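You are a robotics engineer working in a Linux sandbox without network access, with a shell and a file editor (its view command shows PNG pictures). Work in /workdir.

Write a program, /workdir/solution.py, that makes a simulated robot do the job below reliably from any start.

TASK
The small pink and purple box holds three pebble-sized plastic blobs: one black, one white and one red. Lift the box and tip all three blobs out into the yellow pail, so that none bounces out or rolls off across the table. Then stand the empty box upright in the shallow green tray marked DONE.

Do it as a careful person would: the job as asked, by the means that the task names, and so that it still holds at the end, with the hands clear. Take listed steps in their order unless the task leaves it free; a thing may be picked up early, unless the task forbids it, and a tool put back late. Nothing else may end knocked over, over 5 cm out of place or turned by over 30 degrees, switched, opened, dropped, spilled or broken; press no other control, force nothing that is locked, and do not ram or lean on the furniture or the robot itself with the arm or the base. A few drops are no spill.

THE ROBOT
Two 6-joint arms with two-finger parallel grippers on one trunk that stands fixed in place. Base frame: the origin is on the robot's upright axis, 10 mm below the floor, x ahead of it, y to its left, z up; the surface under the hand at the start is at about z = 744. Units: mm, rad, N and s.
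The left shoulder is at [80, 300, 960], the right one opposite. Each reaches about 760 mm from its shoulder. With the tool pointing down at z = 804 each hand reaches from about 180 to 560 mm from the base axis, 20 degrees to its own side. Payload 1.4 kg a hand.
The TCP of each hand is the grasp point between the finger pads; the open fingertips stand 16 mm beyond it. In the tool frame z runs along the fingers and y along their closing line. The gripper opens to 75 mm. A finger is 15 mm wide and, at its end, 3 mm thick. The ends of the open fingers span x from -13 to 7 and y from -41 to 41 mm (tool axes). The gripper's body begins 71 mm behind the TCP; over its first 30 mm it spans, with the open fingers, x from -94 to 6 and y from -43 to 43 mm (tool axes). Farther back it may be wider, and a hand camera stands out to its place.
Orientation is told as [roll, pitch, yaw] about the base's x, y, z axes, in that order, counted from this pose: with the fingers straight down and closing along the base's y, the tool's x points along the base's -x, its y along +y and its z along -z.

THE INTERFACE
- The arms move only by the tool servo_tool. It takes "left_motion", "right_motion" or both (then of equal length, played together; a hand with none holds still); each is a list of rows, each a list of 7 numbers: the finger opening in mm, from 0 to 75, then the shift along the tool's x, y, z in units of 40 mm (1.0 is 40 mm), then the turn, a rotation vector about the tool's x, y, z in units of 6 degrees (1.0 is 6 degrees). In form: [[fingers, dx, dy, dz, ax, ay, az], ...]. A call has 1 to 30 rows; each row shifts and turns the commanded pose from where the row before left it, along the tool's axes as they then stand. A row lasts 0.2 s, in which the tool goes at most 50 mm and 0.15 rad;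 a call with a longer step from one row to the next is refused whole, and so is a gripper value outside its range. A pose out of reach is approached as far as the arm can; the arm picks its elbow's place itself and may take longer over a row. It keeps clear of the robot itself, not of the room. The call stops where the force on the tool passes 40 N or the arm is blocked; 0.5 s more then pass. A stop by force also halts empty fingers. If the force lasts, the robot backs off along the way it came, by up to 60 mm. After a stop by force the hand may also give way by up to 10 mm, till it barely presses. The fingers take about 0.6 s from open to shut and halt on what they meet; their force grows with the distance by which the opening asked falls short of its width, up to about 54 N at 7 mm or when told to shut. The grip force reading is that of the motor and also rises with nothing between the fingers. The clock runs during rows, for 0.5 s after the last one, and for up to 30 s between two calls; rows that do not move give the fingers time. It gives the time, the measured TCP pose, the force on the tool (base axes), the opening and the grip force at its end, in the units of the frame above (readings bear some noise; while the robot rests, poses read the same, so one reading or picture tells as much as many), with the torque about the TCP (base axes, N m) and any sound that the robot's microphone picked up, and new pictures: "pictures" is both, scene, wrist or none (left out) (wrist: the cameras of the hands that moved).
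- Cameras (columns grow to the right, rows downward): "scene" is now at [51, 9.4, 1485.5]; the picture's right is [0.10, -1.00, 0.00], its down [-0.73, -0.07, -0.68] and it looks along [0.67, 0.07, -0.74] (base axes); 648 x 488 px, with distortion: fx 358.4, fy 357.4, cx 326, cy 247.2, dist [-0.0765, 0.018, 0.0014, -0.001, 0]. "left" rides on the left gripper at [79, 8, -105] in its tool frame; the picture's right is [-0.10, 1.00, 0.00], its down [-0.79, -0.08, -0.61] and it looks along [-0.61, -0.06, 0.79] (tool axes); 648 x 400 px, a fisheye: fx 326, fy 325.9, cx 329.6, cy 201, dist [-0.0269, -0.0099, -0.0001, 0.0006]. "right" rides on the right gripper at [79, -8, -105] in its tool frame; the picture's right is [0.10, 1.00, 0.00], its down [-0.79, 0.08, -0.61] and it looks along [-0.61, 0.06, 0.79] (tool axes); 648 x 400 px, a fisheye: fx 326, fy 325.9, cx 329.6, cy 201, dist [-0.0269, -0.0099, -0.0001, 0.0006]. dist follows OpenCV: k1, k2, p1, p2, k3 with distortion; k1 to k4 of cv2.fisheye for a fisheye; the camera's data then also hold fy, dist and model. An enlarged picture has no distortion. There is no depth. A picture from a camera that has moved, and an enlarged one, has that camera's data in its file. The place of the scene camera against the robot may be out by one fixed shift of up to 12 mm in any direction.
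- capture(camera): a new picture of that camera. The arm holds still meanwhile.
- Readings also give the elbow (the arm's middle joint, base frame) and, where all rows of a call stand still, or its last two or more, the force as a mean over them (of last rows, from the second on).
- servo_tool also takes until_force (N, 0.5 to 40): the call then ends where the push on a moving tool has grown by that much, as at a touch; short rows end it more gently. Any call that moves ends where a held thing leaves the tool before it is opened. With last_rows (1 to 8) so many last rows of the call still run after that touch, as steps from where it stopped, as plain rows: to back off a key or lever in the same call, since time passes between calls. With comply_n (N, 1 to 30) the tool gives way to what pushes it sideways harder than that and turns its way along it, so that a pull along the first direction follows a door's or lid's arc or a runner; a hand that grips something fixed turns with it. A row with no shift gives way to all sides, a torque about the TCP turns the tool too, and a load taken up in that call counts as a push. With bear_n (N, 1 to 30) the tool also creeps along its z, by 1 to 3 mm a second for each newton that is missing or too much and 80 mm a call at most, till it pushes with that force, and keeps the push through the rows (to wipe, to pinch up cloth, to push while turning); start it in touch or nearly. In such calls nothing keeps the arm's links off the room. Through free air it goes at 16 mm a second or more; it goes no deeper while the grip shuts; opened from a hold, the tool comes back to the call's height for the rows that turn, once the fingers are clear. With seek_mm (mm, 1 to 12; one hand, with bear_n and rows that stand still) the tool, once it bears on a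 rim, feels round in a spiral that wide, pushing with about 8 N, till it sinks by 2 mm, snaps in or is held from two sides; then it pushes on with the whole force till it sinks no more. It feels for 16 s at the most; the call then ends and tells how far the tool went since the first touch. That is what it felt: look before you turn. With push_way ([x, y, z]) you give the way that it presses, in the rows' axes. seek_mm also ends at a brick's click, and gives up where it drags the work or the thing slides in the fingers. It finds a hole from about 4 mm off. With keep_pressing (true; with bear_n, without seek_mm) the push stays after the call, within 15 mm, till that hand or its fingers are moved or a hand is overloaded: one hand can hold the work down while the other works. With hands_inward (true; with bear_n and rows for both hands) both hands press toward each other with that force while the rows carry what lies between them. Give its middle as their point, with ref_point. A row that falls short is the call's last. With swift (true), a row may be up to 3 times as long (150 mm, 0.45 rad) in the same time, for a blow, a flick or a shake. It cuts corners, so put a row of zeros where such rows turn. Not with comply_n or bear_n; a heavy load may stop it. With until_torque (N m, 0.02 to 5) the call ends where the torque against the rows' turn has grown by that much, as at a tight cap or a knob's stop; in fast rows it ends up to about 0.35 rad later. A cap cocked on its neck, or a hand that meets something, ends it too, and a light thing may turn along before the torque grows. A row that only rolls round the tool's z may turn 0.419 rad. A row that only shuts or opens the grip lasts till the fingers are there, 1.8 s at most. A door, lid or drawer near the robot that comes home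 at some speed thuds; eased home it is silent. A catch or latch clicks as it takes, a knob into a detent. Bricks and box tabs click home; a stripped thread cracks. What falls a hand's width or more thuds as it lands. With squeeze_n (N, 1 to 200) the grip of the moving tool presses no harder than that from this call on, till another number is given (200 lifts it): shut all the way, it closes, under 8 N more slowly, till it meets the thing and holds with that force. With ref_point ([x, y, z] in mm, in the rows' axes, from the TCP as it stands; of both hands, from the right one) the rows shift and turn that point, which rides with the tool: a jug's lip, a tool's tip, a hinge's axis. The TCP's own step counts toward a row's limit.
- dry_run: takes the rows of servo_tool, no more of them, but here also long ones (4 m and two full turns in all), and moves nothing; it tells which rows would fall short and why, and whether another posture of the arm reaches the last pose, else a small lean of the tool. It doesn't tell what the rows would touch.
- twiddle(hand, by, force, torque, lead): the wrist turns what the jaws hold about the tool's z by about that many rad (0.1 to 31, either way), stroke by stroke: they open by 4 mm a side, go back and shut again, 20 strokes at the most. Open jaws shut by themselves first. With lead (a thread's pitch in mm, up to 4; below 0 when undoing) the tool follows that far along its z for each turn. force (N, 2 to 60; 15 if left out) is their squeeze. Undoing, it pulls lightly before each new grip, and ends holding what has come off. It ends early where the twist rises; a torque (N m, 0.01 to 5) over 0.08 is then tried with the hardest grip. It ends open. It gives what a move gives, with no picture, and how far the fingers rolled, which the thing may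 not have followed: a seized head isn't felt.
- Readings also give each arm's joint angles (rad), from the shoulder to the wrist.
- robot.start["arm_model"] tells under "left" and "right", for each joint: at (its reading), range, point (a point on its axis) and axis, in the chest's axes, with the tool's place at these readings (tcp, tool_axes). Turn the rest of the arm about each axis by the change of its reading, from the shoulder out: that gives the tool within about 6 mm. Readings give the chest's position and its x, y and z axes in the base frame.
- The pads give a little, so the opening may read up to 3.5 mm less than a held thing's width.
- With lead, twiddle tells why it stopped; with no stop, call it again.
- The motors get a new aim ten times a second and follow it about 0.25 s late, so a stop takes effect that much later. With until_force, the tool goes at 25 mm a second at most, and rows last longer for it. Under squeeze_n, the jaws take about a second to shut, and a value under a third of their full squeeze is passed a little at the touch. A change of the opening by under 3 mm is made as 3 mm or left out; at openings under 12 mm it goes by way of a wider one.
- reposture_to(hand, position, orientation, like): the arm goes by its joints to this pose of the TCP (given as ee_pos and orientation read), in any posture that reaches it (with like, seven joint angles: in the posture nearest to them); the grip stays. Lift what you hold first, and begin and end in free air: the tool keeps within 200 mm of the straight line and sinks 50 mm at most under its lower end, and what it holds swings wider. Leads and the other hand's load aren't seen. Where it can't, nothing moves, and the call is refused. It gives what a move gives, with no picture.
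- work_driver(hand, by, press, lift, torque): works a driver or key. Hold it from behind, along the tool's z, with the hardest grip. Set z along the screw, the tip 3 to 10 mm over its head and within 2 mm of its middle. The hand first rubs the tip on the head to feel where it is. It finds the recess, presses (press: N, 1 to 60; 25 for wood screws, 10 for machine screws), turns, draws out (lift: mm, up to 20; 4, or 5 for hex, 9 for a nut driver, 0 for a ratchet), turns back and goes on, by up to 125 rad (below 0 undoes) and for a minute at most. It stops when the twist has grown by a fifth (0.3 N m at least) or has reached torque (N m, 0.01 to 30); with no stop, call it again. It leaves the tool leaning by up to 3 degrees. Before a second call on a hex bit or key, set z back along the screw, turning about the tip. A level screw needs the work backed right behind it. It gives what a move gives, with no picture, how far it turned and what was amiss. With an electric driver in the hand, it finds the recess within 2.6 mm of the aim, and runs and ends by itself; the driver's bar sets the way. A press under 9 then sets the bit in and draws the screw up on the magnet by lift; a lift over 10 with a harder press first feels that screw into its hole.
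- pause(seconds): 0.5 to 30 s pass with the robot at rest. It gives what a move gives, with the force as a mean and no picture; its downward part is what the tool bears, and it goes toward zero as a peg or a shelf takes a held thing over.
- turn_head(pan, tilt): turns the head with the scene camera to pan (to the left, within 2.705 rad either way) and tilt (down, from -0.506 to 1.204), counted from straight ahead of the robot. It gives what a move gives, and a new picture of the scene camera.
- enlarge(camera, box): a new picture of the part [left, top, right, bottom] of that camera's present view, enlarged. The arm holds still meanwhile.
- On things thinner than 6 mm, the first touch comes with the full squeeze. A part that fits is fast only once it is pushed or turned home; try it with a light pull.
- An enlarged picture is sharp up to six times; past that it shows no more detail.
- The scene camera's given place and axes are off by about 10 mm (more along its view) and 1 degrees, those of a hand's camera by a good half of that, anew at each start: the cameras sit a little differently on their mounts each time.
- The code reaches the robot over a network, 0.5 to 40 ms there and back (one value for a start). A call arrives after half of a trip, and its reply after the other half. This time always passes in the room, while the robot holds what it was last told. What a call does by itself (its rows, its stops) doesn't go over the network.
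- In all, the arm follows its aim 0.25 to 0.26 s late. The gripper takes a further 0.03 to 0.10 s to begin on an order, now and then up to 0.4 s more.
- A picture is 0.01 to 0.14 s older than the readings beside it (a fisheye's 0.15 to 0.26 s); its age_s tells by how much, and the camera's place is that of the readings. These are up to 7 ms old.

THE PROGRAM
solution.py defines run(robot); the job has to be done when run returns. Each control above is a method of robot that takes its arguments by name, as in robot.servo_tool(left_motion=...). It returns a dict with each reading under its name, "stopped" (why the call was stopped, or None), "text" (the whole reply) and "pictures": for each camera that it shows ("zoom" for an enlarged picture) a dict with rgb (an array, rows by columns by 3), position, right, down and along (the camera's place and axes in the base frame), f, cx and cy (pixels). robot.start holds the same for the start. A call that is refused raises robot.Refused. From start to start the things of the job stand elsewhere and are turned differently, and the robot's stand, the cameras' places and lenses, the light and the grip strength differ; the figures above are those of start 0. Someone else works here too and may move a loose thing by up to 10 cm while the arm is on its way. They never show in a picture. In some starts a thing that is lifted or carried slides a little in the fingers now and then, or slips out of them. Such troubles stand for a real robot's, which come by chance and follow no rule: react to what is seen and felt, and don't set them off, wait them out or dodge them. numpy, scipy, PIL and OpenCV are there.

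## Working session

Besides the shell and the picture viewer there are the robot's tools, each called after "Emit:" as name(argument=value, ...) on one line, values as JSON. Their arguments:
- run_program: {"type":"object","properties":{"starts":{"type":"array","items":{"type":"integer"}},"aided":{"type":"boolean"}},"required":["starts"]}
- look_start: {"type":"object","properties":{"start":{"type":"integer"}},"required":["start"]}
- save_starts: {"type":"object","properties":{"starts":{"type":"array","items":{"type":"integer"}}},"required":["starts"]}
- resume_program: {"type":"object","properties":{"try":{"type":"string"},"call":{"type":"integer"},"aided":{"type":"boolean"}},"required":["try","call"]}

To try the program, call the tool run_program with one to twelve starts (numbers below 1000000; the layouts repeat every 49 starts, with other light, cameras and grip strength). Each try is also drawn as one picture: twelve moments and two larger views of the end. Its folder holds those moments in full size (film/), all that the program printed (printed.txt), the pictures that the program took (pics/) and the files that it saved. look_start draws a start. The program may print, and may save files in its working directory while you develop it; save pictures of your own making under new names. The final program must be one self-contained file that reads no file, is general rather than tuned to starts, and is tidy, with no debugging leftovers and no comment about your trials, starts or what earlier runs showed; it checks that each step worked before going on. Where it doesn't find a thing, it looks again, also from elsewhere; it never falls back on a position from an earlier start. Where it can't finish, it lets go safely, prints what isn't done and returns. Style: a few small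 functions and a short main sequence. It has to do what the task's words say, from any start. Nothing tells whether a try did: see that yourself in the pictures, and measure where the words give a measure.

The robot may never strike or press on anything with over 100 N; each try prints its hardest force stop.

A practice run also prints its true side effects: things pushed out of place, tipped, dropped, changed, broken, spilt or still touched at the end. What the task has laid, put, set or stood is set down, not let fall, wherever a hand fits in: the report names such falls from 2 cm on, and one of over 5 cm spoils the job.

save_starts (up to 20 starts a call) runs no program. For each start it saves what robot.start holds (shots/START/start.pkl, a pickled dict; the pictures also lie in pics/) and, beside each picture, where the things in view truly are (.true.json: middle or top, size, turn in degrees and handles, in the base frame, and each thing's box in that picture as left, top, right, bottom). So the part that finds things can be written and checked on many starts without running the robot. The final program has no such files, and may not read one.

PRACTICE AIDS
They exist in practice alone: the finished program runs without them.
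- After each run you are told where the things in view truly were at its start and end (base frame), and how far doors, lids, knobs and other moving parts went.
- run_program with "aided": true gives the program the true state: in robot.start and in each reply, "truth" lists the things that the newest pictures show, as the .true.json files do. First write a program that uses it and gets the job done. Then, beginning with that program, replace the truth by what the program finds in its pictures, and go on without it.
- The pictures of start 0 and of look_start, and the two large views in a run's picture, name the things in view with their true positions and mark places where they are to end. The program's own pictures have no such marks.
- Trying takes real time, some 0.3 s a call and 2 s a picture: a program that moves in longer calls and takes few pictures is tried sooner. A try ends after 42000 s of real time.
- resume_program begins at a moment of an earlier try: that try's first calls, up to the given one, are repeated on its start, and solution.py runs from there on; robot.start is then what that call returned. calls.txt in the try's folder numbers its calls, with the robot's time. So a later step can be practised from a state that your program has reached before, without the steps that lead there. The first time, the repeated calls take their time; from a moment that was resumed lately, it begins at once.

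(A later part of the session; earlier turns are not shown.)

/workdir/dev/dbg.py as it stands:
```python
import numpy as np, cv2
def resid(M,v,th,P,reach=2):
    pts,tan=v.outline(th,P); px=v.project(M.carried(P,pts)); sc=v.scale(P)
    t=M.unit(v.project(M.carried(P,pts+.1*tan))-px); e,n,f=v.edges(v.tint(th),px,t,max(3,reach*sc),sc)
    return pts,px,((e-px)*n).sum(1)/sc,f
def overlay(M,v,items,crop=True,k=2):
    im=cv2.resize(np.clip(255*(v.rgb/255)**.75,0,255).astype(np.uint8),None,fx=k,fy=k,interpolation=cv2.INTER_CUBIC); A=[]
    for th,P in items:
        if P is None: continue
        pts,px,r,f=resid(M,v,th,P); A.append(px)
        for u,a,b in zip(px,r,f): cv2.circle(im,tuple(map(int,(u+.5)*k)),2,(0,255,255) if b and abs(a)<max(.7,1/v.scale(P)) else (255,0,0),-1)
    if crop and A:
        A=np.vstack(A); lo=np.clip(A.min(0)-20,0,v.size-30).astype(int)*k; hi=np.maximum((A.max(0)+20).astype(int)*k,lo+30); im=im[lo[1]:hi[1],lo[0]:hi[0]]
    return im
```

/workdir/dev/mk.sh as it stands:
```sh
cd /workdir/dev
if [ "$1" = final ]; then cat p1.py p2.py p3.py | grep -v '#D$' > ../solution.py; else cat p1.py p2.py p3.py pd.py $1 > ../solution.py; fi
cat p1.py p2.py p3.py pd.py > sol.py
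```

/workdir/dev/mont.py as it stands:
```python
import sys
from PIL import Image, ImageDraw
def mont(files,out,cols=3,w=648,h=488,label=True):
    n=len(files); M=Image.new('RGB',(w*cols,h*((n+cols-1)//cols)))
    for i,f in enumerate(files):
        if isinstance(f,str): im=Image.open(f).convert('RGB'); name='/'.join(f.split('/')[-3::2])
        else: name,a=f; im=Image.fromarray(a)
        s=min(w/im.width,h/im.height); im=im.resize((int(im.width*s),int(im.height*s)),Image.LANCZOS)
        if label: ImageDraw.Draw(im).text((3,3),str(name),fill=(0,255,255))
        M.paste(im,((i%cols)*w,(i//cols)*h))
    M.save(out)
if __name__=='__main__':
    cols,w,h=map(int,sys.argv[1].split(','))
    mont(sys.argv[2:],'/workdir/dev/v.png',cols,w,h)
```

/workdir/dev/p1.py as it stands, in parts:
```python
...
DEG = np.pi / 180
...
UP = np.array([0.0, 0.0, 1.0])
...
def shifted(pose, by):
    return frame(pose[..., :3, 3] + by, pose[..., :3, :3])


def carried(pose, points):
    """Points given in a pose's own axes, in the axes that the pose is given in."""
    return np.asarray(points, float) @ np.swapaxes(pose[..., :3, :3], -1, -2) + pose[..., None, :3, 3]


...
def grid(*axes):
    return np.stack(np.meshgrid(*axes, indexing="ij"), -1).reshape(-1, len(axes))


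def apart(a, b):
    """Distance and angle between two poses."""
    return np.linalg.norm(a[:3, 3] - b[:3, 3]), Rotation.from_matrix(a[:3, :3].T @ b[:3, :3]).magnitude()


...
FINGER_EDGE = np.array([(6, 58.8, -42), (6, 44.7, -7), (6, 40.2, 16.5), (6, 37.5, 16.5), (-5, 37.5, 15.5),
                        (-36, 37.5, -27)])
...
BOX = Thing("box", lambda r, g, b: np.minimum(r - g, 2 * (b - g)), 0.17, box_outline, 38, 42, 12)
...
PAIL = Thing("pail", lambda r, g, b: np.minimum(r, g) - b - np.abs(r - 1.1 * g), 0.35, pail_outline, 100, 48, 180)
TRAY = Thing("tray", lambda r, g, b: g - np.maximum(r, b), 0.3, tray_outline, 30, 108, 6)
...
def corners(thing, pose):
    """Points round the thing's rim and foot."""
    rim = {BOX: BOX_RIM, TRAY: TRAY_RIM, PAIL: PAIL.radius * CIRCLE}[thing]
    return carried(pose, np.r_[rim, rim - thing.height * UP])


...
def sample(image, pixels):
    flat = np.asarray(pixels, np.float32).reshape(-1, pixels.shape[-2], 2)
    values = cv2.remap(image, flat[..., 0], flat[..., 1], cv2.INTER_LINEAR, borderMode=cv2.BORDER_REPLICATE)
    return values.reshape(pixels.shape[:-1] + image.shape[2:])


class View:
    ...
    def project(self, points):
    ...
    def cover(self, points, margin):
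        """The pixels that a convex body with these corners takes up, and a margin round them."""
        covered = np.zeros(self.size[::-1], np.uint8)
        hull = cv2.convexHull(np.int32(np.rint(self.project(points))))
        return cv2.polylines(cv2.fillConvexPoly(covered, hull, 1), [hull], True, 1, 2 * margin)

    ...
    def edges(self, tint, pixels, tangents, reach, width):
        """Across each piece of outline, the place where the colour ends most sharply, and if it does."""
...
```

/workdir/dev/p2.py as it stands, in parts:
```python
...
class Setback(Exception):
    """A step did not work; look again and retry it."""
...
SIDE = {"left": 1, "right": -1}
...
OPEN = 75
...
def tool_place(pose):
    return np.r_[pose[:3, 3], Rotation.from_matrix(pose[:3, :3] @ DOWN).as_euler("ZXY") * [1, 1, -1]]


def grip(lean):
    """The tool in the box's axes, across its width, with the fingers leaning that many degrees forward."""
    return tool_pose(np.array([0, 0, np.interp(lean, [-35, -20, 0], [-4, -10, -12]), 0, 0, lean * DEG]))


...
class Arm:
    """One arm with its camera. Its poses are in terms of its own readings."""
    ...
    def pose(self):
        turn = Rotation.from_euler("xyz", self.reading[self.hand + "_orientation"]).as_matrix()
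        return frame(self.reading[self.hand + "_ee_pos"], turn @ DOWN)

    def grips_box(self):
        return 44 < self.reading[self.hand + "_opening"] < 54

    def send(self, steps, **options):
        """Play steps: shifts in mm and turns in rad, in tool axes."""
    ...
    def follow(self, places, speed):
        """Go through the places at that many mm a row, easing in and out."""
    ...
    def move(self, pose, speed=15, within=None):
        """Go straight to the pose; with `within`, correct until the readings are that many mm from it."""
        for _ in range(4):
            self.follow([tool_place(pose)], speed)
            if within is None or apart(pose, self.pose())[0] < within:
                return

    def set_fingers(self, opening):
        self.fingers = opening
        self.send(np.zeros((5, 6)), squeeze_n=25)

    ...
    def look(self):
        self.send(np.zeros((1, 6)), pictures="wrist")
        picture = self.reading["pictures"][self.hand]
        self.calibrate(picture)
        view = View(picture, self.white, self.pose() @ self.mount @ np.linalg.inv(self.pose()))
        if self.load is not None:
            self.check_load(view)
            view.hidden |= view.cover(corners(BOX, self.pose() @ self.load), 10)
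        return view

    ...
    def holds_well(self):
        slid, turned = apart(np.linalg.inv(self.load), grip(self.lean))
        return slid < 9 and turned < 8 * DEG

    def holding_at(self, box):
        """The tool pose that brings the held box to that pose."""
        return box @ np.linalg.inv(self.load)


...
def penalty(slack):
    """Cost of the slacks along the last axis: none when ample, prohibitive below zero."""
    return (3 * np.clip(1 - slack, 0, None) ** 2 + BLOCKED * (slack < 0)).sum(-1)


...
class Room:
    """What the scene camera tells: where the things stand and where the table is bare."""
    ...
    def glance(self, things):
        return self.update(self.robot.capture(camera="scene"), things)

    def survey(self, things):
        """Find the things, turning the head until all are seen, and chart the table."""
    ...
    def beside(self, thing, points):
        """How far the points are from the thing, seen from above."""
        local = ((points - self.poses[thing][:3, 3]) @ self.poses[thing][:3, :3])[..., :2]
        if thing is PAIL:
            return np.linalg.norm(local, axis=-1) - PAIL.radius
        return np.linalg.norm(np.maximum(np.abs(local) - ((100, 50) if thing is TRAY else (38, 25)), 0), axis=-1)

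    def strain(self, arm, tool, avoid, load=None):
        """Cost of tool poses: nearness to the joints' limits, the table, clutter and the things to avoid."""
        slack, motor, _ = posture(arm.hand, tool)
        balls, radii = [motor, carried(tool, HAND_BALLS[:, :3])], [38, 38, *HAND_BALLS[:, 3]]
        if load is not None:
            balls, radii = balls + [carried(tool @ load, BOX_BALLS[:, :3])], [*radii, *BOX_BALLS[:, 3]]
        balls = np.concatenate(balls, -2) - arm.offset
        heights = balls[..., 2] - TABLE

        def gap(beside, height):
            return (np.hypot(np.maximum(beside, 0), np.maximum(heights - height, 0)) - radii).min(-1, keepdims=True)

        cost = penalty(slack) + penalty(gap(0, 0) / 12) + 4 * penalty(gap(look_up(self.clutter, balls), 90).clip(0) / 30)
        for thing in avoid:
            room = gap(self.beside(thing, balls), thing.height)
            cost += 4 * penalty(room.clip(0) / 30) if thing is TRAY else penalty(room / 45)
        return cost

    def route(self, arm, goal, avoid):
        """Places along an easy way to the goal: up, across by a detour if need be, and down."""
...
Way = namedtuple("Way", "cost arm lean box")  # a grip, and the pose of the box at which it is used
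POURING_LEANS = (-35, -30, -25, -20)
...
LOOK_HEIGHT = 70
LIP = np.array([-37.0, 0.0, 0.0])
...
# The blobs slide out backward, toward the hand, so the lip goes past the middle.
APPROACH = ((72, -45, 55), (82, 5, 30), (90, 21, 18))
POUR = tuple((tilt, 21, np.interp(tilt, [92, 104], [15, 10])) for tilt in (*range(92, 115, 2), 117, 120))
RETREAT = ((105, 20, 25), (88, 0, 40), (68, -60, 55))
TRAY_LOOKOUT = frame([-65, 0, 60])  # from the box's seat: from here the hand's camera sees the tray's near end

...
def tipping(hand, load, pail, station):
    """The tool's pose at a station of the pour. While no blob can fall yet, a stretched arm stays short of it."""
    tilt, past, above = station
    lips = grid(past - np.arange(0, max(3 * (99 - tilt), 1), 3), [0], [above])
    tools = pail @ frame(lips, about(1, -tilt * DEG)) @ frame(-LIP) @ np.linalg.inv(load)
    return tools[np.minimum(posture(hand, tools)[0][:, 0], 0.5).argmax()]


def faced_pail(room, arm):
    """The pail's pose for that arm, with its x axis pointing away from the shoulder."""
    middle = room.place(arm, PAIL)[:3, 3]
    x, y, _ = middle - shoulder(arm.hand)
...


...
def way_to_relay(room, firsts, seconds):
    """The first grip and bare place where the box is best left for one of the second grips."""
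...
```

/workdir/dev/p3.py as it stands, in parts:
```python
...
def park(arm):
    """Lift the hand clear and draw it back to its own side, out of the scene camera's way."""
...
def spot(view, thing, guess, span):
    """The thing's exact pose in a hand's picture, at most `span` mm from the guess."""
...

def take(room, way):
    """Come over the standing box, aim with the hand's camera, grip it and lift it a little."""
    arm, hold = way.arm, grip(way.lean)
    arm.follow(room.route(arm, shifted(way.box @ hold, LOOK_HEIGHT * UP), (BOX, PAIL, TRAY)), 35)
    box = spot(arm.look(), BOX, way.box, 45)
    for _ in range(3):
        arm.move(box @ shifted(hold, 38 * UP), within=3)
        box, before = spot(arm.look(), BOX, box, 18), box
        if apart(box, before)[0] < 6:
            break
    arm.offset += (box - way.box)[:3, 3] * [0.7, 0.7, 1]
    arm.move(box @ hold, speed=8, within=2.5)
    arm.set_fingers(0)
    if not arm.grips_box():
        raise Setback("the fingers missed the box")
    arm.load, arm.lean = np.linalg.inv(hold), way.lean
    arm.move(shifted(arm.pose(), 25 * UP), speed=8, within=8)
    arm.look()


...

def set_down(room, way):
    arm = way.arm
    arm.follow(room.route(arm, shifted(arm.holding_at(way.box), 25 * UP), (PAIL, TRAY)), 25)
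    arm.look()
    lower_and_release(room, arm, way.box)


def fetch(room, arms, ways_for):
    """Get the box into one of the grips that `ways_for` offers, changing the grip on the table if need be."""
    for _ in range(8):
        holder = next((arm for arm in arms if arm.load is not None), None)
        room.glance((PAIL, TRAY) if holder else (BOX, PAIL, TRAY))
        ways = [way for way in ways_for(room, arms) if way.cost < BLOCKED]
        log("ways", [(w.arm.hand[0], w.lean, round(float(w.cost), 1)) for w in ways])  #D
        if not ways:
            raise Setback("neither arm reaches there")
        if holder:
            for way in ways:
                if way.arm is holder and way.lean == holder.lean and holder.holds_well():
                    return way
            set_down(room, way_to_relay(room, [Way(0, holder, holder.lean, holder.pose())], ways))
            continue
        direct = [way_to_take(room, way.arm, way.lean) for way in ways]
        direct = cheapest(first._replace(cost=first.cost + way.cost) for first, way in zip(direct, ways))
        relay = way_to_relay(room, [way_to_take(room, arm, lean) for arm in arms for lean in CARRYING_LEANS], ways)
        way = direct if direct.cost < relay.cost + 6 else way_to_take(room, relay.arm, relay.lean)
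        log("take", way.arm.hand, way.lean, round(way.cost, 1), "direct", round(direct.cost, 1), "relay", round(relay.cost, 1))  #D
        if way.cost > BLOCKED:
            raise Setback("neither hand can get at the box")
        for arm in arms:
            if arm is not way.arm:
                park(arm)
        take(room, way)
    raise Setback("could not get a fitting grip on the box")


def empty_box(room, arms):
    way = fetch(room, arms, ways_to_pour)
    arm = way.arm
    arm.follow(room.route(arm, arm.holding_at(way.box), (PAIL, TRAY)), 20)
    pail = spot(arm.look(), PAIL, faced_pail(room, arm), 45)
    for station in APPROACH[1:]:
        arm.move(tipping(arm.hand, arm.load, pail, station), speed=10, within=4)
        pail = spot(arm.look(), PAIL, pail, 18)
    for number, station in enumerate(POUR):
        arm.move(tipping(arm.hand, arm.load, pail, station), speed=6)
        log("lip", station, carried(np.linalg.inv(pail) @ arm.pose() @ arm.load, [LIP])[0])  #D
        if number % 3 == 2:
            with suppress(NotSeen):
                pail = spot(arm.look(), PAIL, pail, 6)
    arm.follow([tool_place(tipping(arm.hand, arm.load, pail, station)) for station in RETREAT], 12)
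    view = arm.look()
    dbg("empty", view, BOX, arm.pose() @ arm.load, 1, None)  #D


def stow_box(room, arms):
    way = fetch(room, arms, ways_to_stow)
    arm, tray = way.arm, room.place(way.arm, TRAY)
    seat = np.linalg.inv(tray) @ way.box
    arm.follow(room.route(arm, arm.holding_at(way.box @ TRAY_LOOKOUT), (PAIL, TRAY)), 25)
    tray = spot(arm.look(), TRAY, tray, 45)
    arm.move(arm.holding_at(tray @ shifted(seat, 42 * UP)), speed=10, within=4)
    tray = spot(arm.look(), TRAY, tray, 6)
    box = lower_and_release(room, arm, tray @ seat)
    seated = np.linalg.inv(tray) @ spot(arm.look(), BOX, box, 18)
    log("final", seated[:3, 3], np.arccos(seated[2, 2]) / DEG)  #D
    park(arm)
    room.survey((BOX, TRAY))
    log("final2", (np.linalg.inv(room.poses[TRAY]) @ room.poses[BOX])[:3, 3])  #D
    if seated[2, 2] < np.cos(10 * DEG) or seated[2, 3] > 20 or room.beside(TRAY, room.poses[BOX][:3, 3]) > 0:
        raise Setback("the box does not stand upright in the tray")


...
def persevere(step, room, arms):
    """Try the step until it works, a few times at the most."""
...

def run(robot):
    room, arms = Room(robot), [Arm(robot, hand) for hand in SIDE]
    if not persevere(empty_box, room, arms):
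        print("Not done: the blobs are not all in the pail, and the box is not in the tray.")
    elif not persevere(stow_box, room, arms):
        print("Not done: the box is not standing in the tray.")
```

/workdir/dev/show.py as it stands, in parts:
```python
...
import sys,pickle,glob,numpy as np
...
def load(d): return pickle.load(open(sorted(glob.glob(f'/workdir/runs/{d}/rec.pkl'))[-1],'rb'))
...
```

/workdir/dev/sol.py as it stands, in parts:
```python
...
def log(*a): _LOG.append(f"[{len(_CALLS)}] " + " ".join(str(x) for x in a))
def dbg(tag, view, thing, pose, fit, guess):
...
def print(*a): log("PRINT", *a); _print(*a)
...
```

```bash
cd /workdir && cp -r dev/p1.py dev/p1_v2.py && cp dev/p2.py dev/p2_v2.py && cp dev/p3.py dev/p3_v2.py && python3 - <<'E'
def sub(f,old,new):
    s=open(f).read(); assert s.count(old)==1,(f,old,s.count(old)); open(f,'w').write(s.replace(old,new))
def between(f,a,b,new):
    s=open(f).read(); i=s.index(a); j=s.index(b,i) if b else len(s); open(f,'w').write(s[:i]+new+s[j:])
p1,p2,p3='dev/p1.py','dev/p2.py','dev/p3.py'
open(p1,'a').write('''
    def shows_blobs(self, box):
        """Whether anything lies at the low end of the tilted box. Its bare floor shows only soft, straight edges."""
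        xs, ys = np.arange(-28, 10, 0.5), np.arange(-16, 16.1, 0.5)
        pixels = self.project(carried(box, grid(xs, ys, [-34]))).reshape(len(xs), len(ys), 2)
        light = np.log(sample(self.rgb, pixels).mean(2) + 15)
        detail = cv2.GaussianBlur(light, (0, 0), 1.5) - cv2.GaussianBlur(light, (0, 0), 3)
        log("rough", round(500 * cv2.cornerMinEigenVal(detail, 25)[10:-10, 10:-10].max() ** 0.5, 1))  #D
        return cv2.cornerMinEigenVal(detail, 25)[10:-10, 10:-10].max() > 7e-4
''')
sub(p2,"return slid < 9 and turned < 8 * DEG","return slid < (9 if self.lean in POURING_LEANS else 15) and turned < 9 * DEG")
sub(p2,'''            room = gap(self.beside(thing, balls), thing.height)
            cost += 4 * penalty(room.clip(0) / 30) if thing is TRAY else penalty(room / 45)''','''            clearance = gap(self.beside(thing, balls), thing.height)
            cost += 4 * penalty(clearance.clip(0) / 30) if thing is TRAY else penalty(clearance / 45)''')
sub(p2,'''    def set_fingers(self, opening):''','''    def touch_down(self):
        """Sink gently until the load rests on something, then ease off."""
        for _ in range(2):
            before = self.pose()
            self.send(np.zeros((14, 6)), bear_n=3, push_way=(-UP @ before[:3, :3]).tolist())
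            self.aim = shifted(self.pose(), -10 * UP)
            if (before - self.pose())[2, 3] < 30:
                return self.move(self.pose())
        raise Setback("there is nothing under the box")

    def set_fingers(self, opening):''')
sub(p2,"[92, 104], [15, 10]","[92, 104], [17, 12]")
sub(p2,"(90, 21, 18))","(90, 21, 19))")
sub(p2,"RETREAT = ((105, 20, 25), (88, 0, 40), (68, -60, 55))","RETREAT = ((116, 18, 24), (102, 15, 34), (88, 0, 44), (68, -60, 55))")
between(p3,"def take(room, way):","def set_down",'''def reconcile(room, arm, box):
    """A hand found the box off its place: either it was moved, or the cameras disagree by that much."""
    if not room.glance((BOX,)):
        park(arm)
        room.survey((BOX, PAIL, TRAY))
    arm.offset = (box - room.poses[BOX])[:3, 3].clip(-50, 50)
    log("reconciled", arm.hand, arm.offset)  #D


def take(room, way):
    """Come over the standing box and, if it is in its place, aim with the hand's camera, grip and lift it."""
    arm, hold = way.arm, grip(way.lean)
    arm.follow(room.route(arm, shifted(way.box @ hold, LOOK_HEIGHT * UP), (BOX, PAIL, TRAY)), 35)
    box = spot(arm.look(), BOX, way.box, 62)
    if np.linalg.norm((box - way.box)[:2, 3]) > 22:
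        return reconcile(room, arm, box)
    arm.offset += (box - way.box)[:3, 3] * [0.7, 0.7, 0]
    for _ in range(3):
        arm.move(box @ shifted(hold, 38 * UP), within=3)
        box, before = spot(arm.look(), BOX, box, 18), box
        if apart(box, before)[0] < 6:
            break
    arm.offset[2] += (box - way.box)[2, 3]
    arm.move(box @ hold, speed=8, within=2.5)
    arm.set_fingers(0)
    if not arm.grips_box():
        raise Setback("the fingers missed the box")
    arm.load, arm.lean = np.linalg.inv(hold), way.lean
    arm.move(shifted(arm.pose(), 25 * UP), speed=8, within=8)
    arm.look()


def lower_and_release(room, arm, box):
    """Lower the box until it stands, open the fingers and lift them off it. Gives where it was left."""
    arm.move(shifted(arm.holding_at(box), 12 * UP), speed=5)
    arm.touch_down()
    log("touch", (arm.pose() - arm.holding_at(box))[:3, 3], arm.reading[arm.hand + "_force"])  #D
    room.poses[BOX] = shifted(box, -arm.offset)
    box, arm.load = arm.pose() @ arm.load, None
    arm.set_fingers(64)
    arm.move(shifted(arm.pose(), LOOK_HEIGHT * UP), speed=12)
    arm.set_fingers(OPEN)
    return box


''')
sub(p3,"for _ in range(8):","for _ in range(12):")
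between(p3,"def empty_box","def stow_box",'''def tilt_over(arm, pail):
    """By how many degrees the held box is tilted against the pail."""
    return np.arccos((arm.pose() @ arm.load)[:3, 2] @ pail[:3, 2]) / DEG


def pour(arm, pail):
    """Tilt the box in small steps about its lip, which is kept just above the pail's opening, and back."""
    try:
        for station in APPROACH[1:] + POUR:
            if station[0] > tilt_over(arm, pail):
                tool = tipping(arm.hand, arm.load, pail, station)
                arm.move(tool, speed=7, within=4 if station in APPROACH else 9)
                log("lip", station, carried(np.linalg.inv(pail) @ arm.pose() @ arm.load, [LIP])[0])  #D
                if apart(tool, arm.pose())[0] > 14:
                    raise Setback("cannot hold the box over the pail")
            if station[0] in CHECKED_TILTS:
                pail = spot(arm.look(), PAIL, pail, 18 if station in APPROACH else 6)
    finally:
        if arm.load is not None:
            back = [station for station in RETREAT[:-1] if station[0] < tilt_over(arm, pail)] + [RETREAT[-1]]
            arm.follow([tool_place(tipping(arm.hand, arm.load, pail, station)) for station in back], 12)


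def empty_box(room, arms):
    way = fetch(room, arms, ways_to_pour)
    arm = way.arm
    arm.follow(room.route(arm, arm.holding_at(way.box), (PAIL, TRAY)), 20)
    view = arm.look()
    view.shows_blobs(arm.pose() @ arm.load)  #D
    pour(arm, spot(view, PAIL, faced_pail(room, arm), 62))
    view = arm.look()
    dbg("empty", view, BOX, arm.pose() @ arm.load, 1, None)  #D
    if view.shows_blobs(arm.pose() @ arm.load):
        raise Setback("the box is not empty yet")


''')
sub(p2,"TRAY_LOOKOUT =","CHECKED_TILTS = (82, 90, 96, 102, 108)  # beyond these the pail hides the box from the hand's camera\nTRAY_LOOKOUT =")
sub(p3,"tray = spot(arm.look(), TRAY, tray, 45)","tray = spot(arm.look(), TRAY, tray, 62)")
between(p3,"def run(robot):",None,'''def let_go(room, arms):
    """Stand a box that is still held on a bare part of the table, and draw the hands back."""
    for arm in arms:
        if arm.load is not None:
            held = [Way(0, arm, arm.lean, arm.pose())]
            set_down(room, way_to_relay(room, held, held))
        park(arm)


def run(robot):
    room, arms = Room(robot), [Arm(robot, hand) for hand in SIDE]
    if not persevere(empty_box, room, arms):
        print("Not done: the blobs are not all in the pail, and the box is not in the tray.")
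    elif not persevere(stow_box, room, arms):
        print("Not done: the box is not standing in the tray.")
    persevere(let_go, room, arms)
''')
E
sh dev/mk.sh; python3 - <<'E'
import sys,glob; sys.path.insert(0,'/workdir/dev')
from show import load
for d in sorted(glob.glob('/workdir/runs/01[012]*')):
    d=d.split('/')[-1]; R,C=load(d); print(d,[round(float(r[4]),2) for r in R if r[1]=='pail'],[round(float(r[4]),2) for r in R if r[1]=='tray'])
E
```

```text
010_start2 [0.87, 1.0, 0.78] [0.92, 0.84]
010_start3 [0.74, 0.89, 0.81] [0.96, 1.0]
010_start4 [0.89, 1.0, 0.69] [1.0, 0.94]
010_start5 [0.86, 0.98, 0.87] [0.8, 0.81]
011_start10 [0.97, 0.92, 0.96, 0.9, 0.85, 0.75, 0.68] [0.69, 0.81]
011_start11 [0.76, 0.98, 0.98, 0.82, 0.67, 0.63, 0.66] [0.96, 1.0]
011_start6 [0.72, 0.96, 0.77, 0.74, 0.65, 0.8, 0.66] [0.94, 0.92]
011_start7 [0.62, 1.0, 0.75, 0.58, 0.64, 0.65, 0.7] [0.94, 0.71]
011_start8 [] []
011_start9 [0.95, 1.0, 1.0, 0.88, 0.59, 0.61, 0.55] [0.94, 0.8]
012_start12 [0.84, 0.92, 1.0, 0.9, 0.66, 0.81, 0.72] [0.64, 0.76]
012_start13 [0.72, 1.0, 0.98, 0.84, 0.77, 0.81, 0.83] [0.86, 0.97]
012_start14 [0.77, 1.0, 0.91, 0.82, 0.79, 0.75, 0.72] [0.7, 0.65]
012_start15 [0.84, 1.0, 0.98, 0.72, 0.83, 0.62, 0.62] [0.66, 1.0]
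012_start16 [0.8, 1.0, 0.91, 0.85, 0.73, 0.67, 0.7] [0.67, 0.79]
012_start17 [0.82, 1.0, 0.9, 0.71, 0.65, 0.56, 0.59] [0.95, 0.85]
012_start7 [0.69, 1.0, 0.93, 0.67, 0.73, 0.62, 0.68] [0.98, 1.0]
012_start8 [0.68, 0.83, 0.87, 0.71, 0.74, 0.66, 0.68] [0.92, 1.0]
```

```bash
cd /workdir && python3 dev/show.py 3,520,330 0 012_start7:pail:41 012_start8:pail:55 012_start17:pail:59 012_start12:tray 012_start14:tray 012_start15:tray 012_start16:tray >/dev/null; python3 -c "
from PIL import Image; im=Image.open('dev/v.png'); im.crop((0,0,1560,990)).save('dev/v.png')"
```

```text
(no output)
```

View /workdir/dev/v.png

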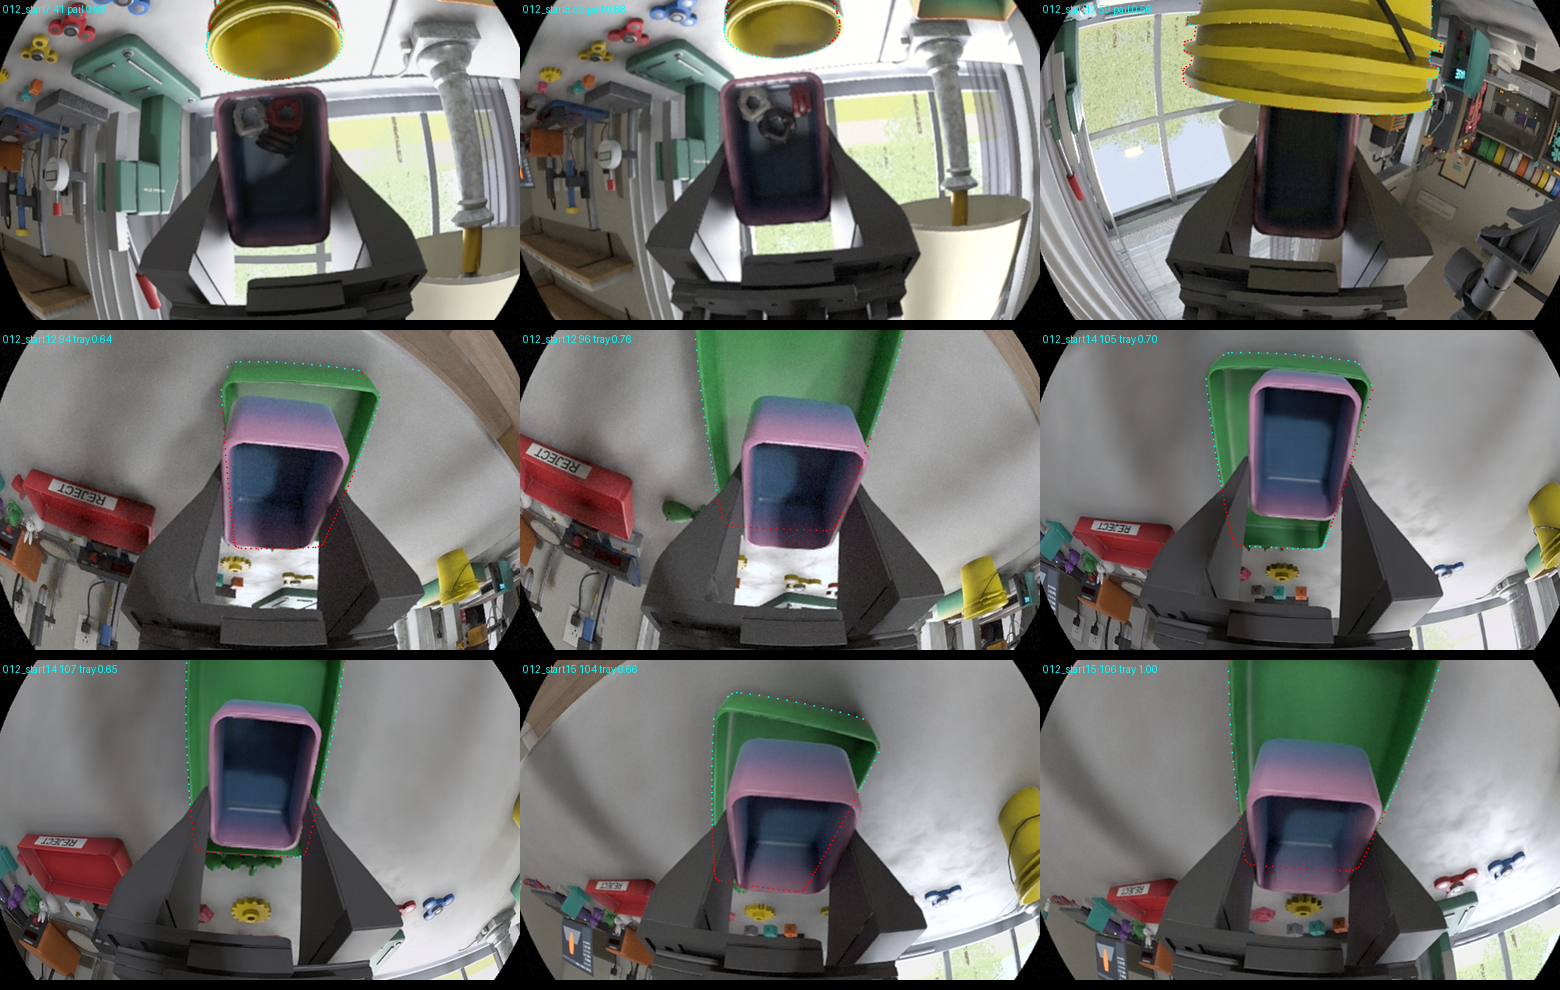

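```bash
cd /workdir && cat > dev/ed.py <<'E'
def sub(f,old,new):
    s=open(f).read(); assert s.count(old)==1,(f,old,s.count(old)); open(f,'w').write(s.replace(old,new))
def between(f,a,b,new):
    s=open(f).read(); i=s.index(a); j=s.index(b,i) if b else len(s); open(f,'w').write(s[:i]+new+s[j:])
p1,p2,p3='/workdir/dev/p1.py','/workdir/dev/p2.py','/workdir/dev/p3.py'
E
cd dev && python3 - <<'E'
from ed import *
sub(p2,'''            view.hidden |= view.cover(corners(BOX, self.pose() @ self.load), 10)
''','''            finger = FINGER_EDGE - [0, 12.5, 0]
            for body in (corners(BOX, self.load), finger, finger * [1, -1, 1]):
                view.hidden |= view.cover(carried(self.pose(), body), 8)
''')
sub(p3,'''            if station[0] in CHECKED_TILTS:
                pail = spot(arm.look(), PAIL, pail, 18 if station in APPROACH else 6)
''','''            if station in APPROACH:
                pail = spot(arm.look(), PAIL, pail, 18)
            elif station[0] in CHECKED_TILTS:
                with suppress(NotSeen):
                    pail = spot(arm.look(), PAIL, pail, 6)
''')
sub(p2,"(82, 90, 96, 102, 108)","(96, 102, 108)")
E
sh mk.sh
```

```text
(no output)
```

Emit:
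run_program(starts=[20,23,24,25,28,31], aided=true)

```text
start 20: the program ran to its end; ended at 221 s after 119 calls; force stops 0; side effects: none; picture: runs/013_start20/film.png
truly, at the start (base frame, mm): small printed box middle [523.0, 266.0, 754.0], turned 0.0 degrees; small pail middle [574.0, 45.0, 785.0], turned -98.0 degrees; purge blob middle [523.0, 265.0, 746.0], turned -90.0 degrees; purge blob middle [546.0, 265.0, 746.0], turned -90.0 degrees; purge blob middle [502.0, 265.0, 746.0], turned -90.0 degrees; print tray middle [622.0, -124.0, 750.0], turned -30.0 degrees; open printer console cover middle [541.0, 404.0, 822.0], turned to -0.0 degrees (shut 0.0, open 150.0); open printer start button middle [563.0, 377.0, 807.0], slid to -0.0 (shut 0.0, open 3.0); open printer stop button middle [563.0, 377.0, 780.0], slid to -0.0 (shut 0.0, open 3.0); small pail wire handle middle [548.0, 49.0, 791.0], turned to -0.0 degrees (shut 0.0, open 138.0); green flexi lizard second link middle [666.0, -301.0, 740.0], turned to -0.0 degrees (shut 0.0, open 28.0); green flexi lizard third link middle [666.0, -280.0, 740.0], turned to -0.0 degrees (shut 0.0, open 28.0); green flexi lizard first link middle [666.0, -322.0, 740.0], turned to 0.0 degrees (shut 0.0, open 28.0); doll shoe middle [675.0, 349.0, 771.0], turned -90.0 degrees; green flexi lizard fourth link middle [666.0, -259.0, 739.0], turned to 0.0 degrees (shut 0.0, open 28.0); flexi lizard middle [666.0, -351.0, 743.0], turned -90.0 degrees
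truly, at the end (base frame, mm): small printed box middle [598.0, -108.0, 758.0], turned -21.0 degrees; small pail middle [573.0, 45.0, 785.0], turned -98.0 degrees; print tray middle [622.0, -124.0, 750.0], turned -30.0 degrees; open printer console cover middle [541.0, 404.0, 822.0], turned to -0.0 degrees (shut 0.0, open 150.0); open printer file dial middle [552.0, 421.0, 793.0], turned to 0.0 degrees (shut 0.0, open 120.0); open printer stop button middle [563.0, 377.0, 780.0], slid to -0.0 (shut 0.0, open 3.0); build plate middle [608.0, 619.0, 834.0], turned -86.0 degrees; open printer bed middle [615.0, 619.0, 819.0], slid to -0.0 (shut 0.0, open 160.0)
truly, parts that move: open printer console cover turns from 0 (shut) to 150 (open) degrees: -0 at the start, -0 to -0 on the way, -0 at the end; open printer start button slides from 0 (shut) to 3 (open) mm: -0 at the start, -0 to -0 on the way, -0 at the end; open printer stop button slides from 0 (shut) to 3 (open) mm: -0 at the start, -0 to -0 on the way, -0 at the end; small pail wire handle turns from 0 (shut) to 138 (open) degrees: -0 at the start, -0 to -0 on the way, -0 at the end; green flexi lizard second link turns from 0 (shut) to 28 (open) degrees: -0 at the start, -0 to -0 on the way, -0 at the end; green flexi lizard third link turns from 0 (shut) to 28 (open) degrees: -0 at the start, -0 to -0 on the way, -0 at the end; green flexi lizard first link turns from 0 (shut) to 28 (open) degrees: 0 at the start, 0 to 0 on the way, 0 at the end; green flexi lizard fourth link turns from 0 (shut) to 28 (open) degrees: 0 at the start, 0 to 0 on the way, 0 at the end
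Setback: the box is not where it was
Setback: cannot see the box
Setback: cannot see the box
Setback: cannot see the box
Setback: cannot see the box
Not done: the box is not standing in the tray.

start 23: the program ran to its end; ended at 249 s after 138 calls; force stops 0; side effects: none; picture: runs/013_start23/film.png
truly, at the start (base frame, mm): small printed box middle [532.0, 260.0, 757.0], turned -6.0 degrees; small pail middle [583.0, 159.0, 789.0], turned 82.0 degrees; purge blob middle [532.0, 259.0, 749.0], turned -96.0 degrees; purge blob middle [555.0, 257.0, 749.0], turned -96.0 degrees; purge blob middle [511.0, 261.0, 749.0], turned -96.0 degrees; print tray middle [573.0, -129.0, 753.0], turned 166.0 degrees; open printer console cover middle [564.0, 396.0, 825.0], turned to -0.0 degrees (shut 0.0, open 150.0); open printer start button middle [583.0, 366.0, 810.0], slid to -0.0 (shut 0.0, open 3.0); open printer stop button middle [583.0, 366.0, 783.0], slid to -0.0 (shut 0.0, open 3.0); open printer file dial middle [577.0, 411.0, 796.0], turned to 0.0 degrees (shut 0.0, open 120.0); green flexi lizard second link middle [616.0, -318.0, 743.0], turned to -0.0 degrees (shut 0.0, open 28.0); green flexi lizard first link middle [613.0, -339.0, 744.0], turned to 0.0 degrees (shut 0.0, open 28.0); green flexi lizard third link middle [618.0, -297.0, 743.0], turned to -0.0 degrees (shut 0.0, open 28.0); flexi lizard middle [611.0, -368.0, 747.0], turned -96.0 degrees; green flexi lizard fourth link middle [620.0, -277.0, 742.0], turned to 0.0 degrees (shut 0.0, open 28.0); small pail wire handle middle [608.0, 156.0, 795.0], turned to -0.0 degrees (shut 0.0, open 138.0)
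truly, at the end (base frame, mm): small printed box middle [569.0, -131.0, 761.0], turned -15.0 degrees; small pail middle [588.0, 153.0, 789.0], turned 80.0 degrees; print tray middle [573.0, -129.0, 753.0], turned 166.0 degrees; open printer console cover middle [564.0, 396.0, 825.0], turned to -0.0 degrees (shut 0.0, open 150.0); open printer stop button middle [583.0, 366.0, 783.0], slid to -0.0 (shut 0.0, open 3.0); flexi lizard middle [611.0, -368.0, 747.0], turned -96.0 degrees; green flexi lizard first link middle [613.0, -339.0, 744.0], turned to 0.0 degrees (shut 0.0, open 28.0); green flexi lizard second link middle [616.0, -318.0, 743.0], turned to -0.0 degrees (shut 0.0, open 28.0); print tray middle [616.0, -522.0, 753.0], turned -96.0 degrees; green flexi lizard third link middle [618.0, -297.0, 743.0], turned to -0.0 degrees (shut 0.0, open 28.0); green flexi lizard fourth link middle [620.0, -277.0, 742.0], turned to 0.0 degrees (shut 0.0, open 28.0); green flexi lizard fifth link middle [622.0, -256.0, 742.0], turned to -0.0 degrees (shut 0.0, open 28.0)
truly, parts that move: open printer console cover turns from 0 (shut) to 150 (open) degrees: -0 at the start, -0 to -0 on the way, -0 at the end; open printer start button slides from 0 (shut) to 3 (open) mm: -0 at the start, -0 to -0 on the way, -0 at the end; open printer stop button slides from 0 (shut) to 3 (open) mm: -0 at the start, -0 to -0 on the way, -0 at the end; open printer file dial turns from 0 (shut) to 120 (open) degrees: 0 at the start, 0 to 0 on the way, 0 at the end; green flexi lizard second link turns from 0 (shut) to 28 (open) degrees: -0 at the start, -0 to -0 on the way, -0 at the end; green flexi lizard first link turns from 0 (shut) to 28 (open) degrees: 0 at the start, 0 to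 0 on the way, 0 at the end; green flexi lizard third link turns from 0 (shut) to 28 (open) degrees: -0 at the start, -0 to -0 on the way, -0 at the end; green flexi lizard fourth link turns from 0 (shut) to 28 (open) degrees: 0 at the start, 0 to 0 on the way, 0 at the end
Setback: the box slipped out of the fingers
Setback: the box is not where it was
Setback: cannot see the box
Setback: cannot see the box
Setback: cannot see the box
Not done: the box is not standing in the tray.

start 24: the program ran to its end; ended at 182 s after 99 calls; force stops 0; side effects: none; picture: runs/013_start24/film.png
truly, at the start (base frame, mm): small printed box middle [526.0, 275.0, 757.0], turned 1.0 degrees; small pail middle [582.0, 182.0, 789.0], turned -13.0 degrees; purge blob middle [526.0, 274.0, 749.0], turned -89.0 degrees; purge blob middle [549.0, 275.0, 749.0], turned -89.0 degrees; purge blob middle [505.0, 274.0, 749.0], turned -89.0 degrees; print tray middle [473.0, -164.0, 753.0], turned -19.0 degrees; open printer console cover middle [543.0, 413.0, 825.0], turned to -0.0 degrees (shut 0.0, open 150.0); open printer start button middle [565.0, 386.0, 810.0], slid to -0.0 (shut 0.0, open 3.0); open printer stop button middle [565.0, 386.0, 783.0], slid to -0.0 (shut 0.0, open 3.0); small pail wire handle middle [576.0, 157.0, 795.0], turned to -0.0 degrees (shut 0.0, open 138.0); green flexi lizard first link middle [672.0, -312.0, 744.0], turned to 0.0 degrees (shut 0.0, open 28.0); green flexi lizard second link middle [672.0, -291.0, 743.0], turned to -0.0 degrees (shut 0.0, open 28.0); doll shoe middle [678.0, 359.0, 774.0], turned -89.0 degrees; green flexi lizard third link middle [672.0, -270.0, 743.0], turned to -0.0 degrees (shut 0.0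, open 28.0); flexi lizard middle [673.0, -341.0, 747.0], turned -89.0 degrees; green flexi lizard fourth link middle [672.0, -249.0, 742.0], turned to 0.0 degrees (shut 0.0, open 28.0)
truly, at the end (base frame, mm): small printed box middle [466.0, -160.0, 761.0], turned 161.0 degrees; small pail middle [586.0, 175.0, 789.0], turned -12.0 degrees; print tray middle [473.0, -164.0, 753.0], turned -19.0 degrees; open printer console cover middle [543.0, 413.0, 825.0], turned to -0.0 degrees (shut 0.0, open 150.0); small pail wire handle middle [581.0, 149.0, 795.0], turned to -0.0 degrees (shut 0.0, open 138.0); build plate middle [609.0, 628.0, 837.0], turned -85.0 degrees
truly, parts that move: open printer console cover turns from 0 (shut) to 150 (open) degrees: -0 at the start, -0 to -0 on the way, -0 at the end; open printer start button slides from 0 (shut) to 3 (open) mm: -0 at the start, -0 to -0 on the way, -0 at the end; open printer stop button slides from 0 (shut) to 3 (open) mm: -0 at the start, -0 to -0 on the way, -0 at the end; small pail wire handle turns from 0 (shut) to 138 (open) degrees: -0 at the start, -0 to -0 on the way, -0 at the end; green flexi lizard first link turns from 0 (shut) to 28 (open) degrees: 0 at the start, 0 to 0 on the way, 0 at the end; green flexi lizard second link turns from 0 (shut) to 28 (open) degrees: -0 at the start, -0 to -0 on the way, -0 at the end; green flexi lizard third link turns from 0 (shut) to 28 (open) degrees: -0 at the start, -0 to -0 on the way, -0 at the end; green flexi lizard fourth link turns from 0 (shut) to 28 (open) degrees: 0 at the start, 0 to 0 on the way, 0 at the end

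start 25: the program ran to its end; ended at 199 s after 107 calls; force stops 0; side effects: none; picture: runs/013_start25/film.png
truly, at the start (base frame, mm): small printed box middle [473.0, 369.0, 761.0], turned 6.0 degrees; small pail middle [515.0, 217.0, 792.0], turned 18.0 degrees; purge blob middle [473.0, 368.0, 753.0], turned -84.0 degrees; purge blob middle [496.0, 371.0, 753.0], turned -84.0 degrees; purge blob middle [452.0, 366.0, 753.0], turned -84.0 degrees; print tray middle [512.0, -128.0, 757.0], turned -67.0 degrees; small pail wire handle middle [523.0, 192.0, 798.0], turned to -0.0 degrees (shut 0.0, open 138.0); open printer console cover middle [478.0, 508.0, 828.0], turned to -0.0 degrees (shut 0.0, open 150.0); doll shoe middle [617.0, 466.0, 778.0], turned -84.0 degrees; flexi lizard middle [673.0, -232.0, 750.0], turned -84.0 degrees; green flexi lizard first link middle [670.0, -203.0, 747.0], turned to 0.0 degrees (shut 0.0, open 28.0); printed tray middle [646.0, 472.0, 773.0], turned -78.0 degrees; green flexi lizard second link middle [668.0, -182.0, 747.0], turned to -0.0 degrees (shut 0.0, open 28.0); green flexi lizard third link middle [666.0, -161.0, 746.0], turned to -0.0 degrees (shut 0.0, open 28.0); green flexi lizard fourth link middle [664.0, -140.0, 746.0], turned to 0.0 degrees (shut 0.0, open 28.0); doll shoe middle [676.0, 478.0, 778.0], turned -84.0 degrees
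truly, at the end (base frame, mm): small printed box middle [510.0, -131.0, 765.0], turned -66.0 degrees; small pail middle [515.0, 217.0, 792.0], turned 18.0 degrees; print tray middle [512.0, -128.0, 757.0], turned -67.0 degrees; open printer console cover middle [478.0, 508.0, 828.0], turned to -0.0 degrees (shut 0.0, open 150.0); open printer stop button middle [502.0, 483.0, 787.0], slid to -0.0 (shut 0.0, open 3.0); small pail wire handle middle [523.0, 192.0, 798.0], turned to -0.0 degrees (shut 0.0, open 138.0); doll shoe middle [617.0, 466.0, 778.0], turned -84.0 degrees; open printer print head middle [628.0, 596.0, 972.0], slid to 148.0 (shut 0.0, open 150.0); printed tray middle [646.0, 472.0, 773.0], turned -78.0 degrees; build plate middle [525.0, 728.0, 841.0], turned -80.0 degrees; open printer bed middle [532.0, 729.0, 826.0], slid to -0.0 (shut 0.0, open 160.0)
truly, parts that move: small pail wire handle turns from 0 (shut) to 138 (open) degrees: -0 at the start, -0 to -0 on the way, -0 at the end; open printer console cover turns from 0 (shut) to 150 (open) degrees: -0 at the start, -0 to -0 on the way, -0 at the end; green flexi lizard first link turns from 0 (shut) to 28 (open) degrees: 0 at the start, 0 to 0 on the way, 0 at the end; green flexi lizard second link turns from 0 (shut) to 28 (open) degrees: -0 at the start, -0 to -0 on the way, -0 at the end; green flexi lizard third link turns from 0 (shut) to 28 (open) degrees: -0 at the start, -0 to -0 on the way, -0 at the end; green flexi lizard fourth link turns from 0 (shut) to 28 (open) degrees: 0 at the start, 0 to 0 on the way, 0 at the end; green flexi lizard fifth link turns from 0 (shut) to 28 (open) degrees: -0 at the start, -0 to -0 on the way, -0 at the end; open printer print head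 slides from 0 (shut) to 150 (open) mm: 148 at the start, 148 to 148 on the way, 148 at the end

start 28: the program ran to its end; ended at 215 s after 121 calls; force stops 0; side effects: none; picture: runs/013_start28/film.png
truly, at the start (base frame, mm): small printed box middle [459.0, 261.0, 759.0], turned 0.0 degrees; small pail middle [609.0, 74.0, 791.0], turned -106.0 degrees; purge blob middle [459.0, 261.0, 751.0], turned -90.0 degrees; purge blob middle [482.0, 261.0, 751.0], turned -90.0 degrees; purge blob middle [438.0, 261.0, 751.0], turned -90.0 degrees; print tray middle [417.0, -185.0, 755.0], turned -127.0 degrees; open printer console cover middle [478.0, 400.0, 827.0], turned to -0.0 degrees (shut 0.0, open 150.0); green flexi lizard second link middle [601.0, -305.0, 745.0], turned to -0.0 degrees (shut 0.0, open 28.0); green flexi lizard third link middle [600.0, -284.0, 745.0], turned to -0.0 degrees (shut 0.0, open 28.0); green flexi lizard first link middle [601.0, -326.0, 746.0], turned to 0.0 degrees (shut 0.0, open 28.0); doll shoe middle [612.0, 345.0, 776.0], turned -90.0 degrees; green flexi lizard fourth link middle [600.0, -263.0, 744.0], turned to 0.0 degrees (shut 0.0, open 28.0); flexi lizard middle [601.0, -355.0, 749.0], turned -90.0 degrees; green flexi lizard fifth link middle [600.0, -242.0, 744.0], turned to -0.0 degrees (shut 0.0, open 28.0); printed tray middle [641.0, 348.0, 771.0], turned -84.0 degrees; open printer print head middle [635.0, 472.0, 971.0], slid to 148.0 (shut 0.0, open 150.0)
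truly, at the end (base frame, mm): small printed box middle [412.0, -184.0, 763.0], turned -126.0 degrees; small pail middle [608.0, 74.0, 791.0], turned -106.0 degrees; print tray middle [417.0, -185.0, 755.0], turned -127.0 degrees; open printer console cover middle [478.0, 400.0, 827.0], turned to -0.0 degrees (shut 0.0, open 150.0); build plate middle [545.0, 614.0, 839.0], turned -86.0 degrees; open printer bed middle [552.0, 615.0, 825.0], slid to -0.0 (shut 0.0, open 160.0); open printer print head middle [635.0, 472.0, 971.0], slid to 148.0 (shut 0.0, open 150.0); doll shoe middle [612.0, 345.0, 776.0], turned -90.0 degrees; flexi lizard middle [601.0, -355.0, 749.0], turned -90.0 degrees; green flexi lizard first link middle [601.0, -326.0, 746.0], turned to 0.0 degrees (shut 0.0, open 28.0); green flexi lizard second link middle [601.0, -305.0, 745.0], turned to -0.0 degrees (shut 0.0, open 28.0); green flexi lizard third link middle [600.0, -284.0, 745.0], turned to -0.0 degrees (shut 0.0, open 28.0); printed tray middle [641.0, 348.0, 771.0], turned -84.0 degrees; green flexi lizard fourth link middle [600.0, -263.0, 744.0], turned to 0.0 degrees (shut 0.0, open 28.0); print tray middle [621.0, -508.0, 755.0], turned -90.0 degrees; green flexi lizard fifth link middle [600.0, -242.0, 744.0], turned to -0.0 degrees (shut 0.0, open 28.0)
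truly, parts that move: open printer console cover turns from 0 (shut) to 150 (open) degrees: -0 at the start, -0 to -0 on the way, -0 at the end; green flexi lizard second link turns from 0 (shut) to 28 (open) degrees: -0 at the start, -0 to -0 on the way, -0 at the end; green flexi lizard third link turns from 0 (shut) to 28 (open) degrees: -0 at the start, -0 to -0 on the way, -0 at the end; green flexi lizard first link turns from 0 (shut) to 28 (open) degrees: 0 at the start, 0 to 0 on the way, 0 at the end; green flexi lizard fourth link turns from 0 (shut) to 28 (open) degrees: 0 at the start, 0 to 0 on the way, 0 at the end; green flexi lizard fifth link turns from 0 (shut) to 28 (open) degrees: -0 at the start, -0 to -0 on the way, -0 at the end; open printer print head slides from 0 (shut) to 150 (open) mm: 148 at the start, 148 to 148 on the way, 148 at the end; open printer bed slides from 0 (shut) to 160 (open) mm: -0 at the start, -0 to -0 on the way, -0 at the end
Setback: the box is not where it was

start 31: the program ran to its end; ended at 281 s after 154 calls; force stops 0; side effects: none; picture: runs/013_start31/film.png
truly, at the start (base frame, mm): small printed box middle [491.0, 311.0, 752.0], turned 4.0 degrees; small pail middle [668.0, 47.0, 783.0], turned 125.0 degrees; purge blob middle [491.0, 311.0, 744.0], turned -86.0 degrees; purge blob middle [514.0, 312.0, 744.0], turned -86.0 degrees; print tray middle [456.0, -132.0, 748.0], turned -14.0 degrees; open printer console cover middle [501.0, 451.0, 819.0], turned to -0.0 degrees (shut 0.0, open 150.0); build plate middle [553.0, 669.0, 832.0], turned -82.0 degrees; open printer bed middle [560.0, 670.0, 817.0], slid to -0.0 (shut 0.0, open 160.0); flexi lizard middle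 [674.0, -295.0, 741.0], turned -86.0 degrees; green flexi lizard first link middle [672.0, -266.0, 738.0], turned to 0.0 degrees (shut 0.0, open 28.0); green flexi lizard second link middle [670.0, -245.0, 738.0], turned to -0.0 degrees (shut 0.0, open 28.0); green flexi lizard third link middle [669.0, -224.0, 737.0], turned to -0.0 degrees (shut 0.0, open 28.0); green flexi lizard fourth link middle [667.0, -203.0, 737.0], turned to 0.0 degrees (shut 0.0, open 28.0); green flexi lizard fifth link middle [666.0, -182.0, 736.0], turned to -0.0 degrees (shut 0.0, open 28.0); print tray middle [704.0, -446.0, 748.0], turned -86.0 degrees; open printer print head middle [653.0, 533.0, 963.0], slid to 148.0 (shut 0.0, open 150.0)
truly, at the end (base frame, mm): small printed box middle [466.0, -128.0, 756.0], turned 166.0 degrees; small pail middle [668.0, 47.0, 783.0], turned 125.0 degrees; print tray middle [456.0, -132.0, 748.0], turned -14.0 degrees; open printer console cover middle [501.0, 451.0, 819.0], turned to -0.0 degrees (shut 0.0, open 150.0); build plate middle [553.0, 669.0, 832.0], turned -82.0 degrees; open printer print head middle [653.0, 533.0, 963.0], slid to 148.0 (shut 0.0, open 150.0); doll shoe middle [638.0, 404.0, 769.0], turned -86.0 degrees; open printer bed middle [560.0, 670.0, 817.0], slid to -0.0 (shut 0.0, open 160.0)
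truly, parts that move: open printer console cover turns from 0 (shut) to 150 (open) degrees: -0 at the start, -0 to -0 on the way, -0 at the end; open printer bed slides from 0 (shut) to 160 (open) mm: -0 at the start, -0 to -0 on the way, -0 at the end; green flexi lizard first link turns from 0 (shut) to 28 (open) degrees: 0 at the start, 0 to 0 on the way, 0 at the end; green flexi lizard second link turns from 0 (shut) to 28 (open) degrees: -0 at the start, -0 to -0 on the way, -0 at the end; green flexi lizard third link turns from 0 (shut) to 28 (open) degrees: -0 at the start, -0 to -0 on the way, -0 at the end; green flexi lizard fourth link turns from 0 (shut) to 28 (open) degrees: 0 at the start, 0 to 0 on the way, 0 at the end; green flexi lizard fifth link turns from 0 (shut) to 28 (open) degrees: -0 at the start, -0 to -0 on the way, -0 at the end; open printer print head slides from 0 (shut) to 150 (open) mm: 148 at the start, 148 to 148 on the way, 148 at the end
Setback: no clear way for the left arm
Setback: the box slipped out of the fingers
```

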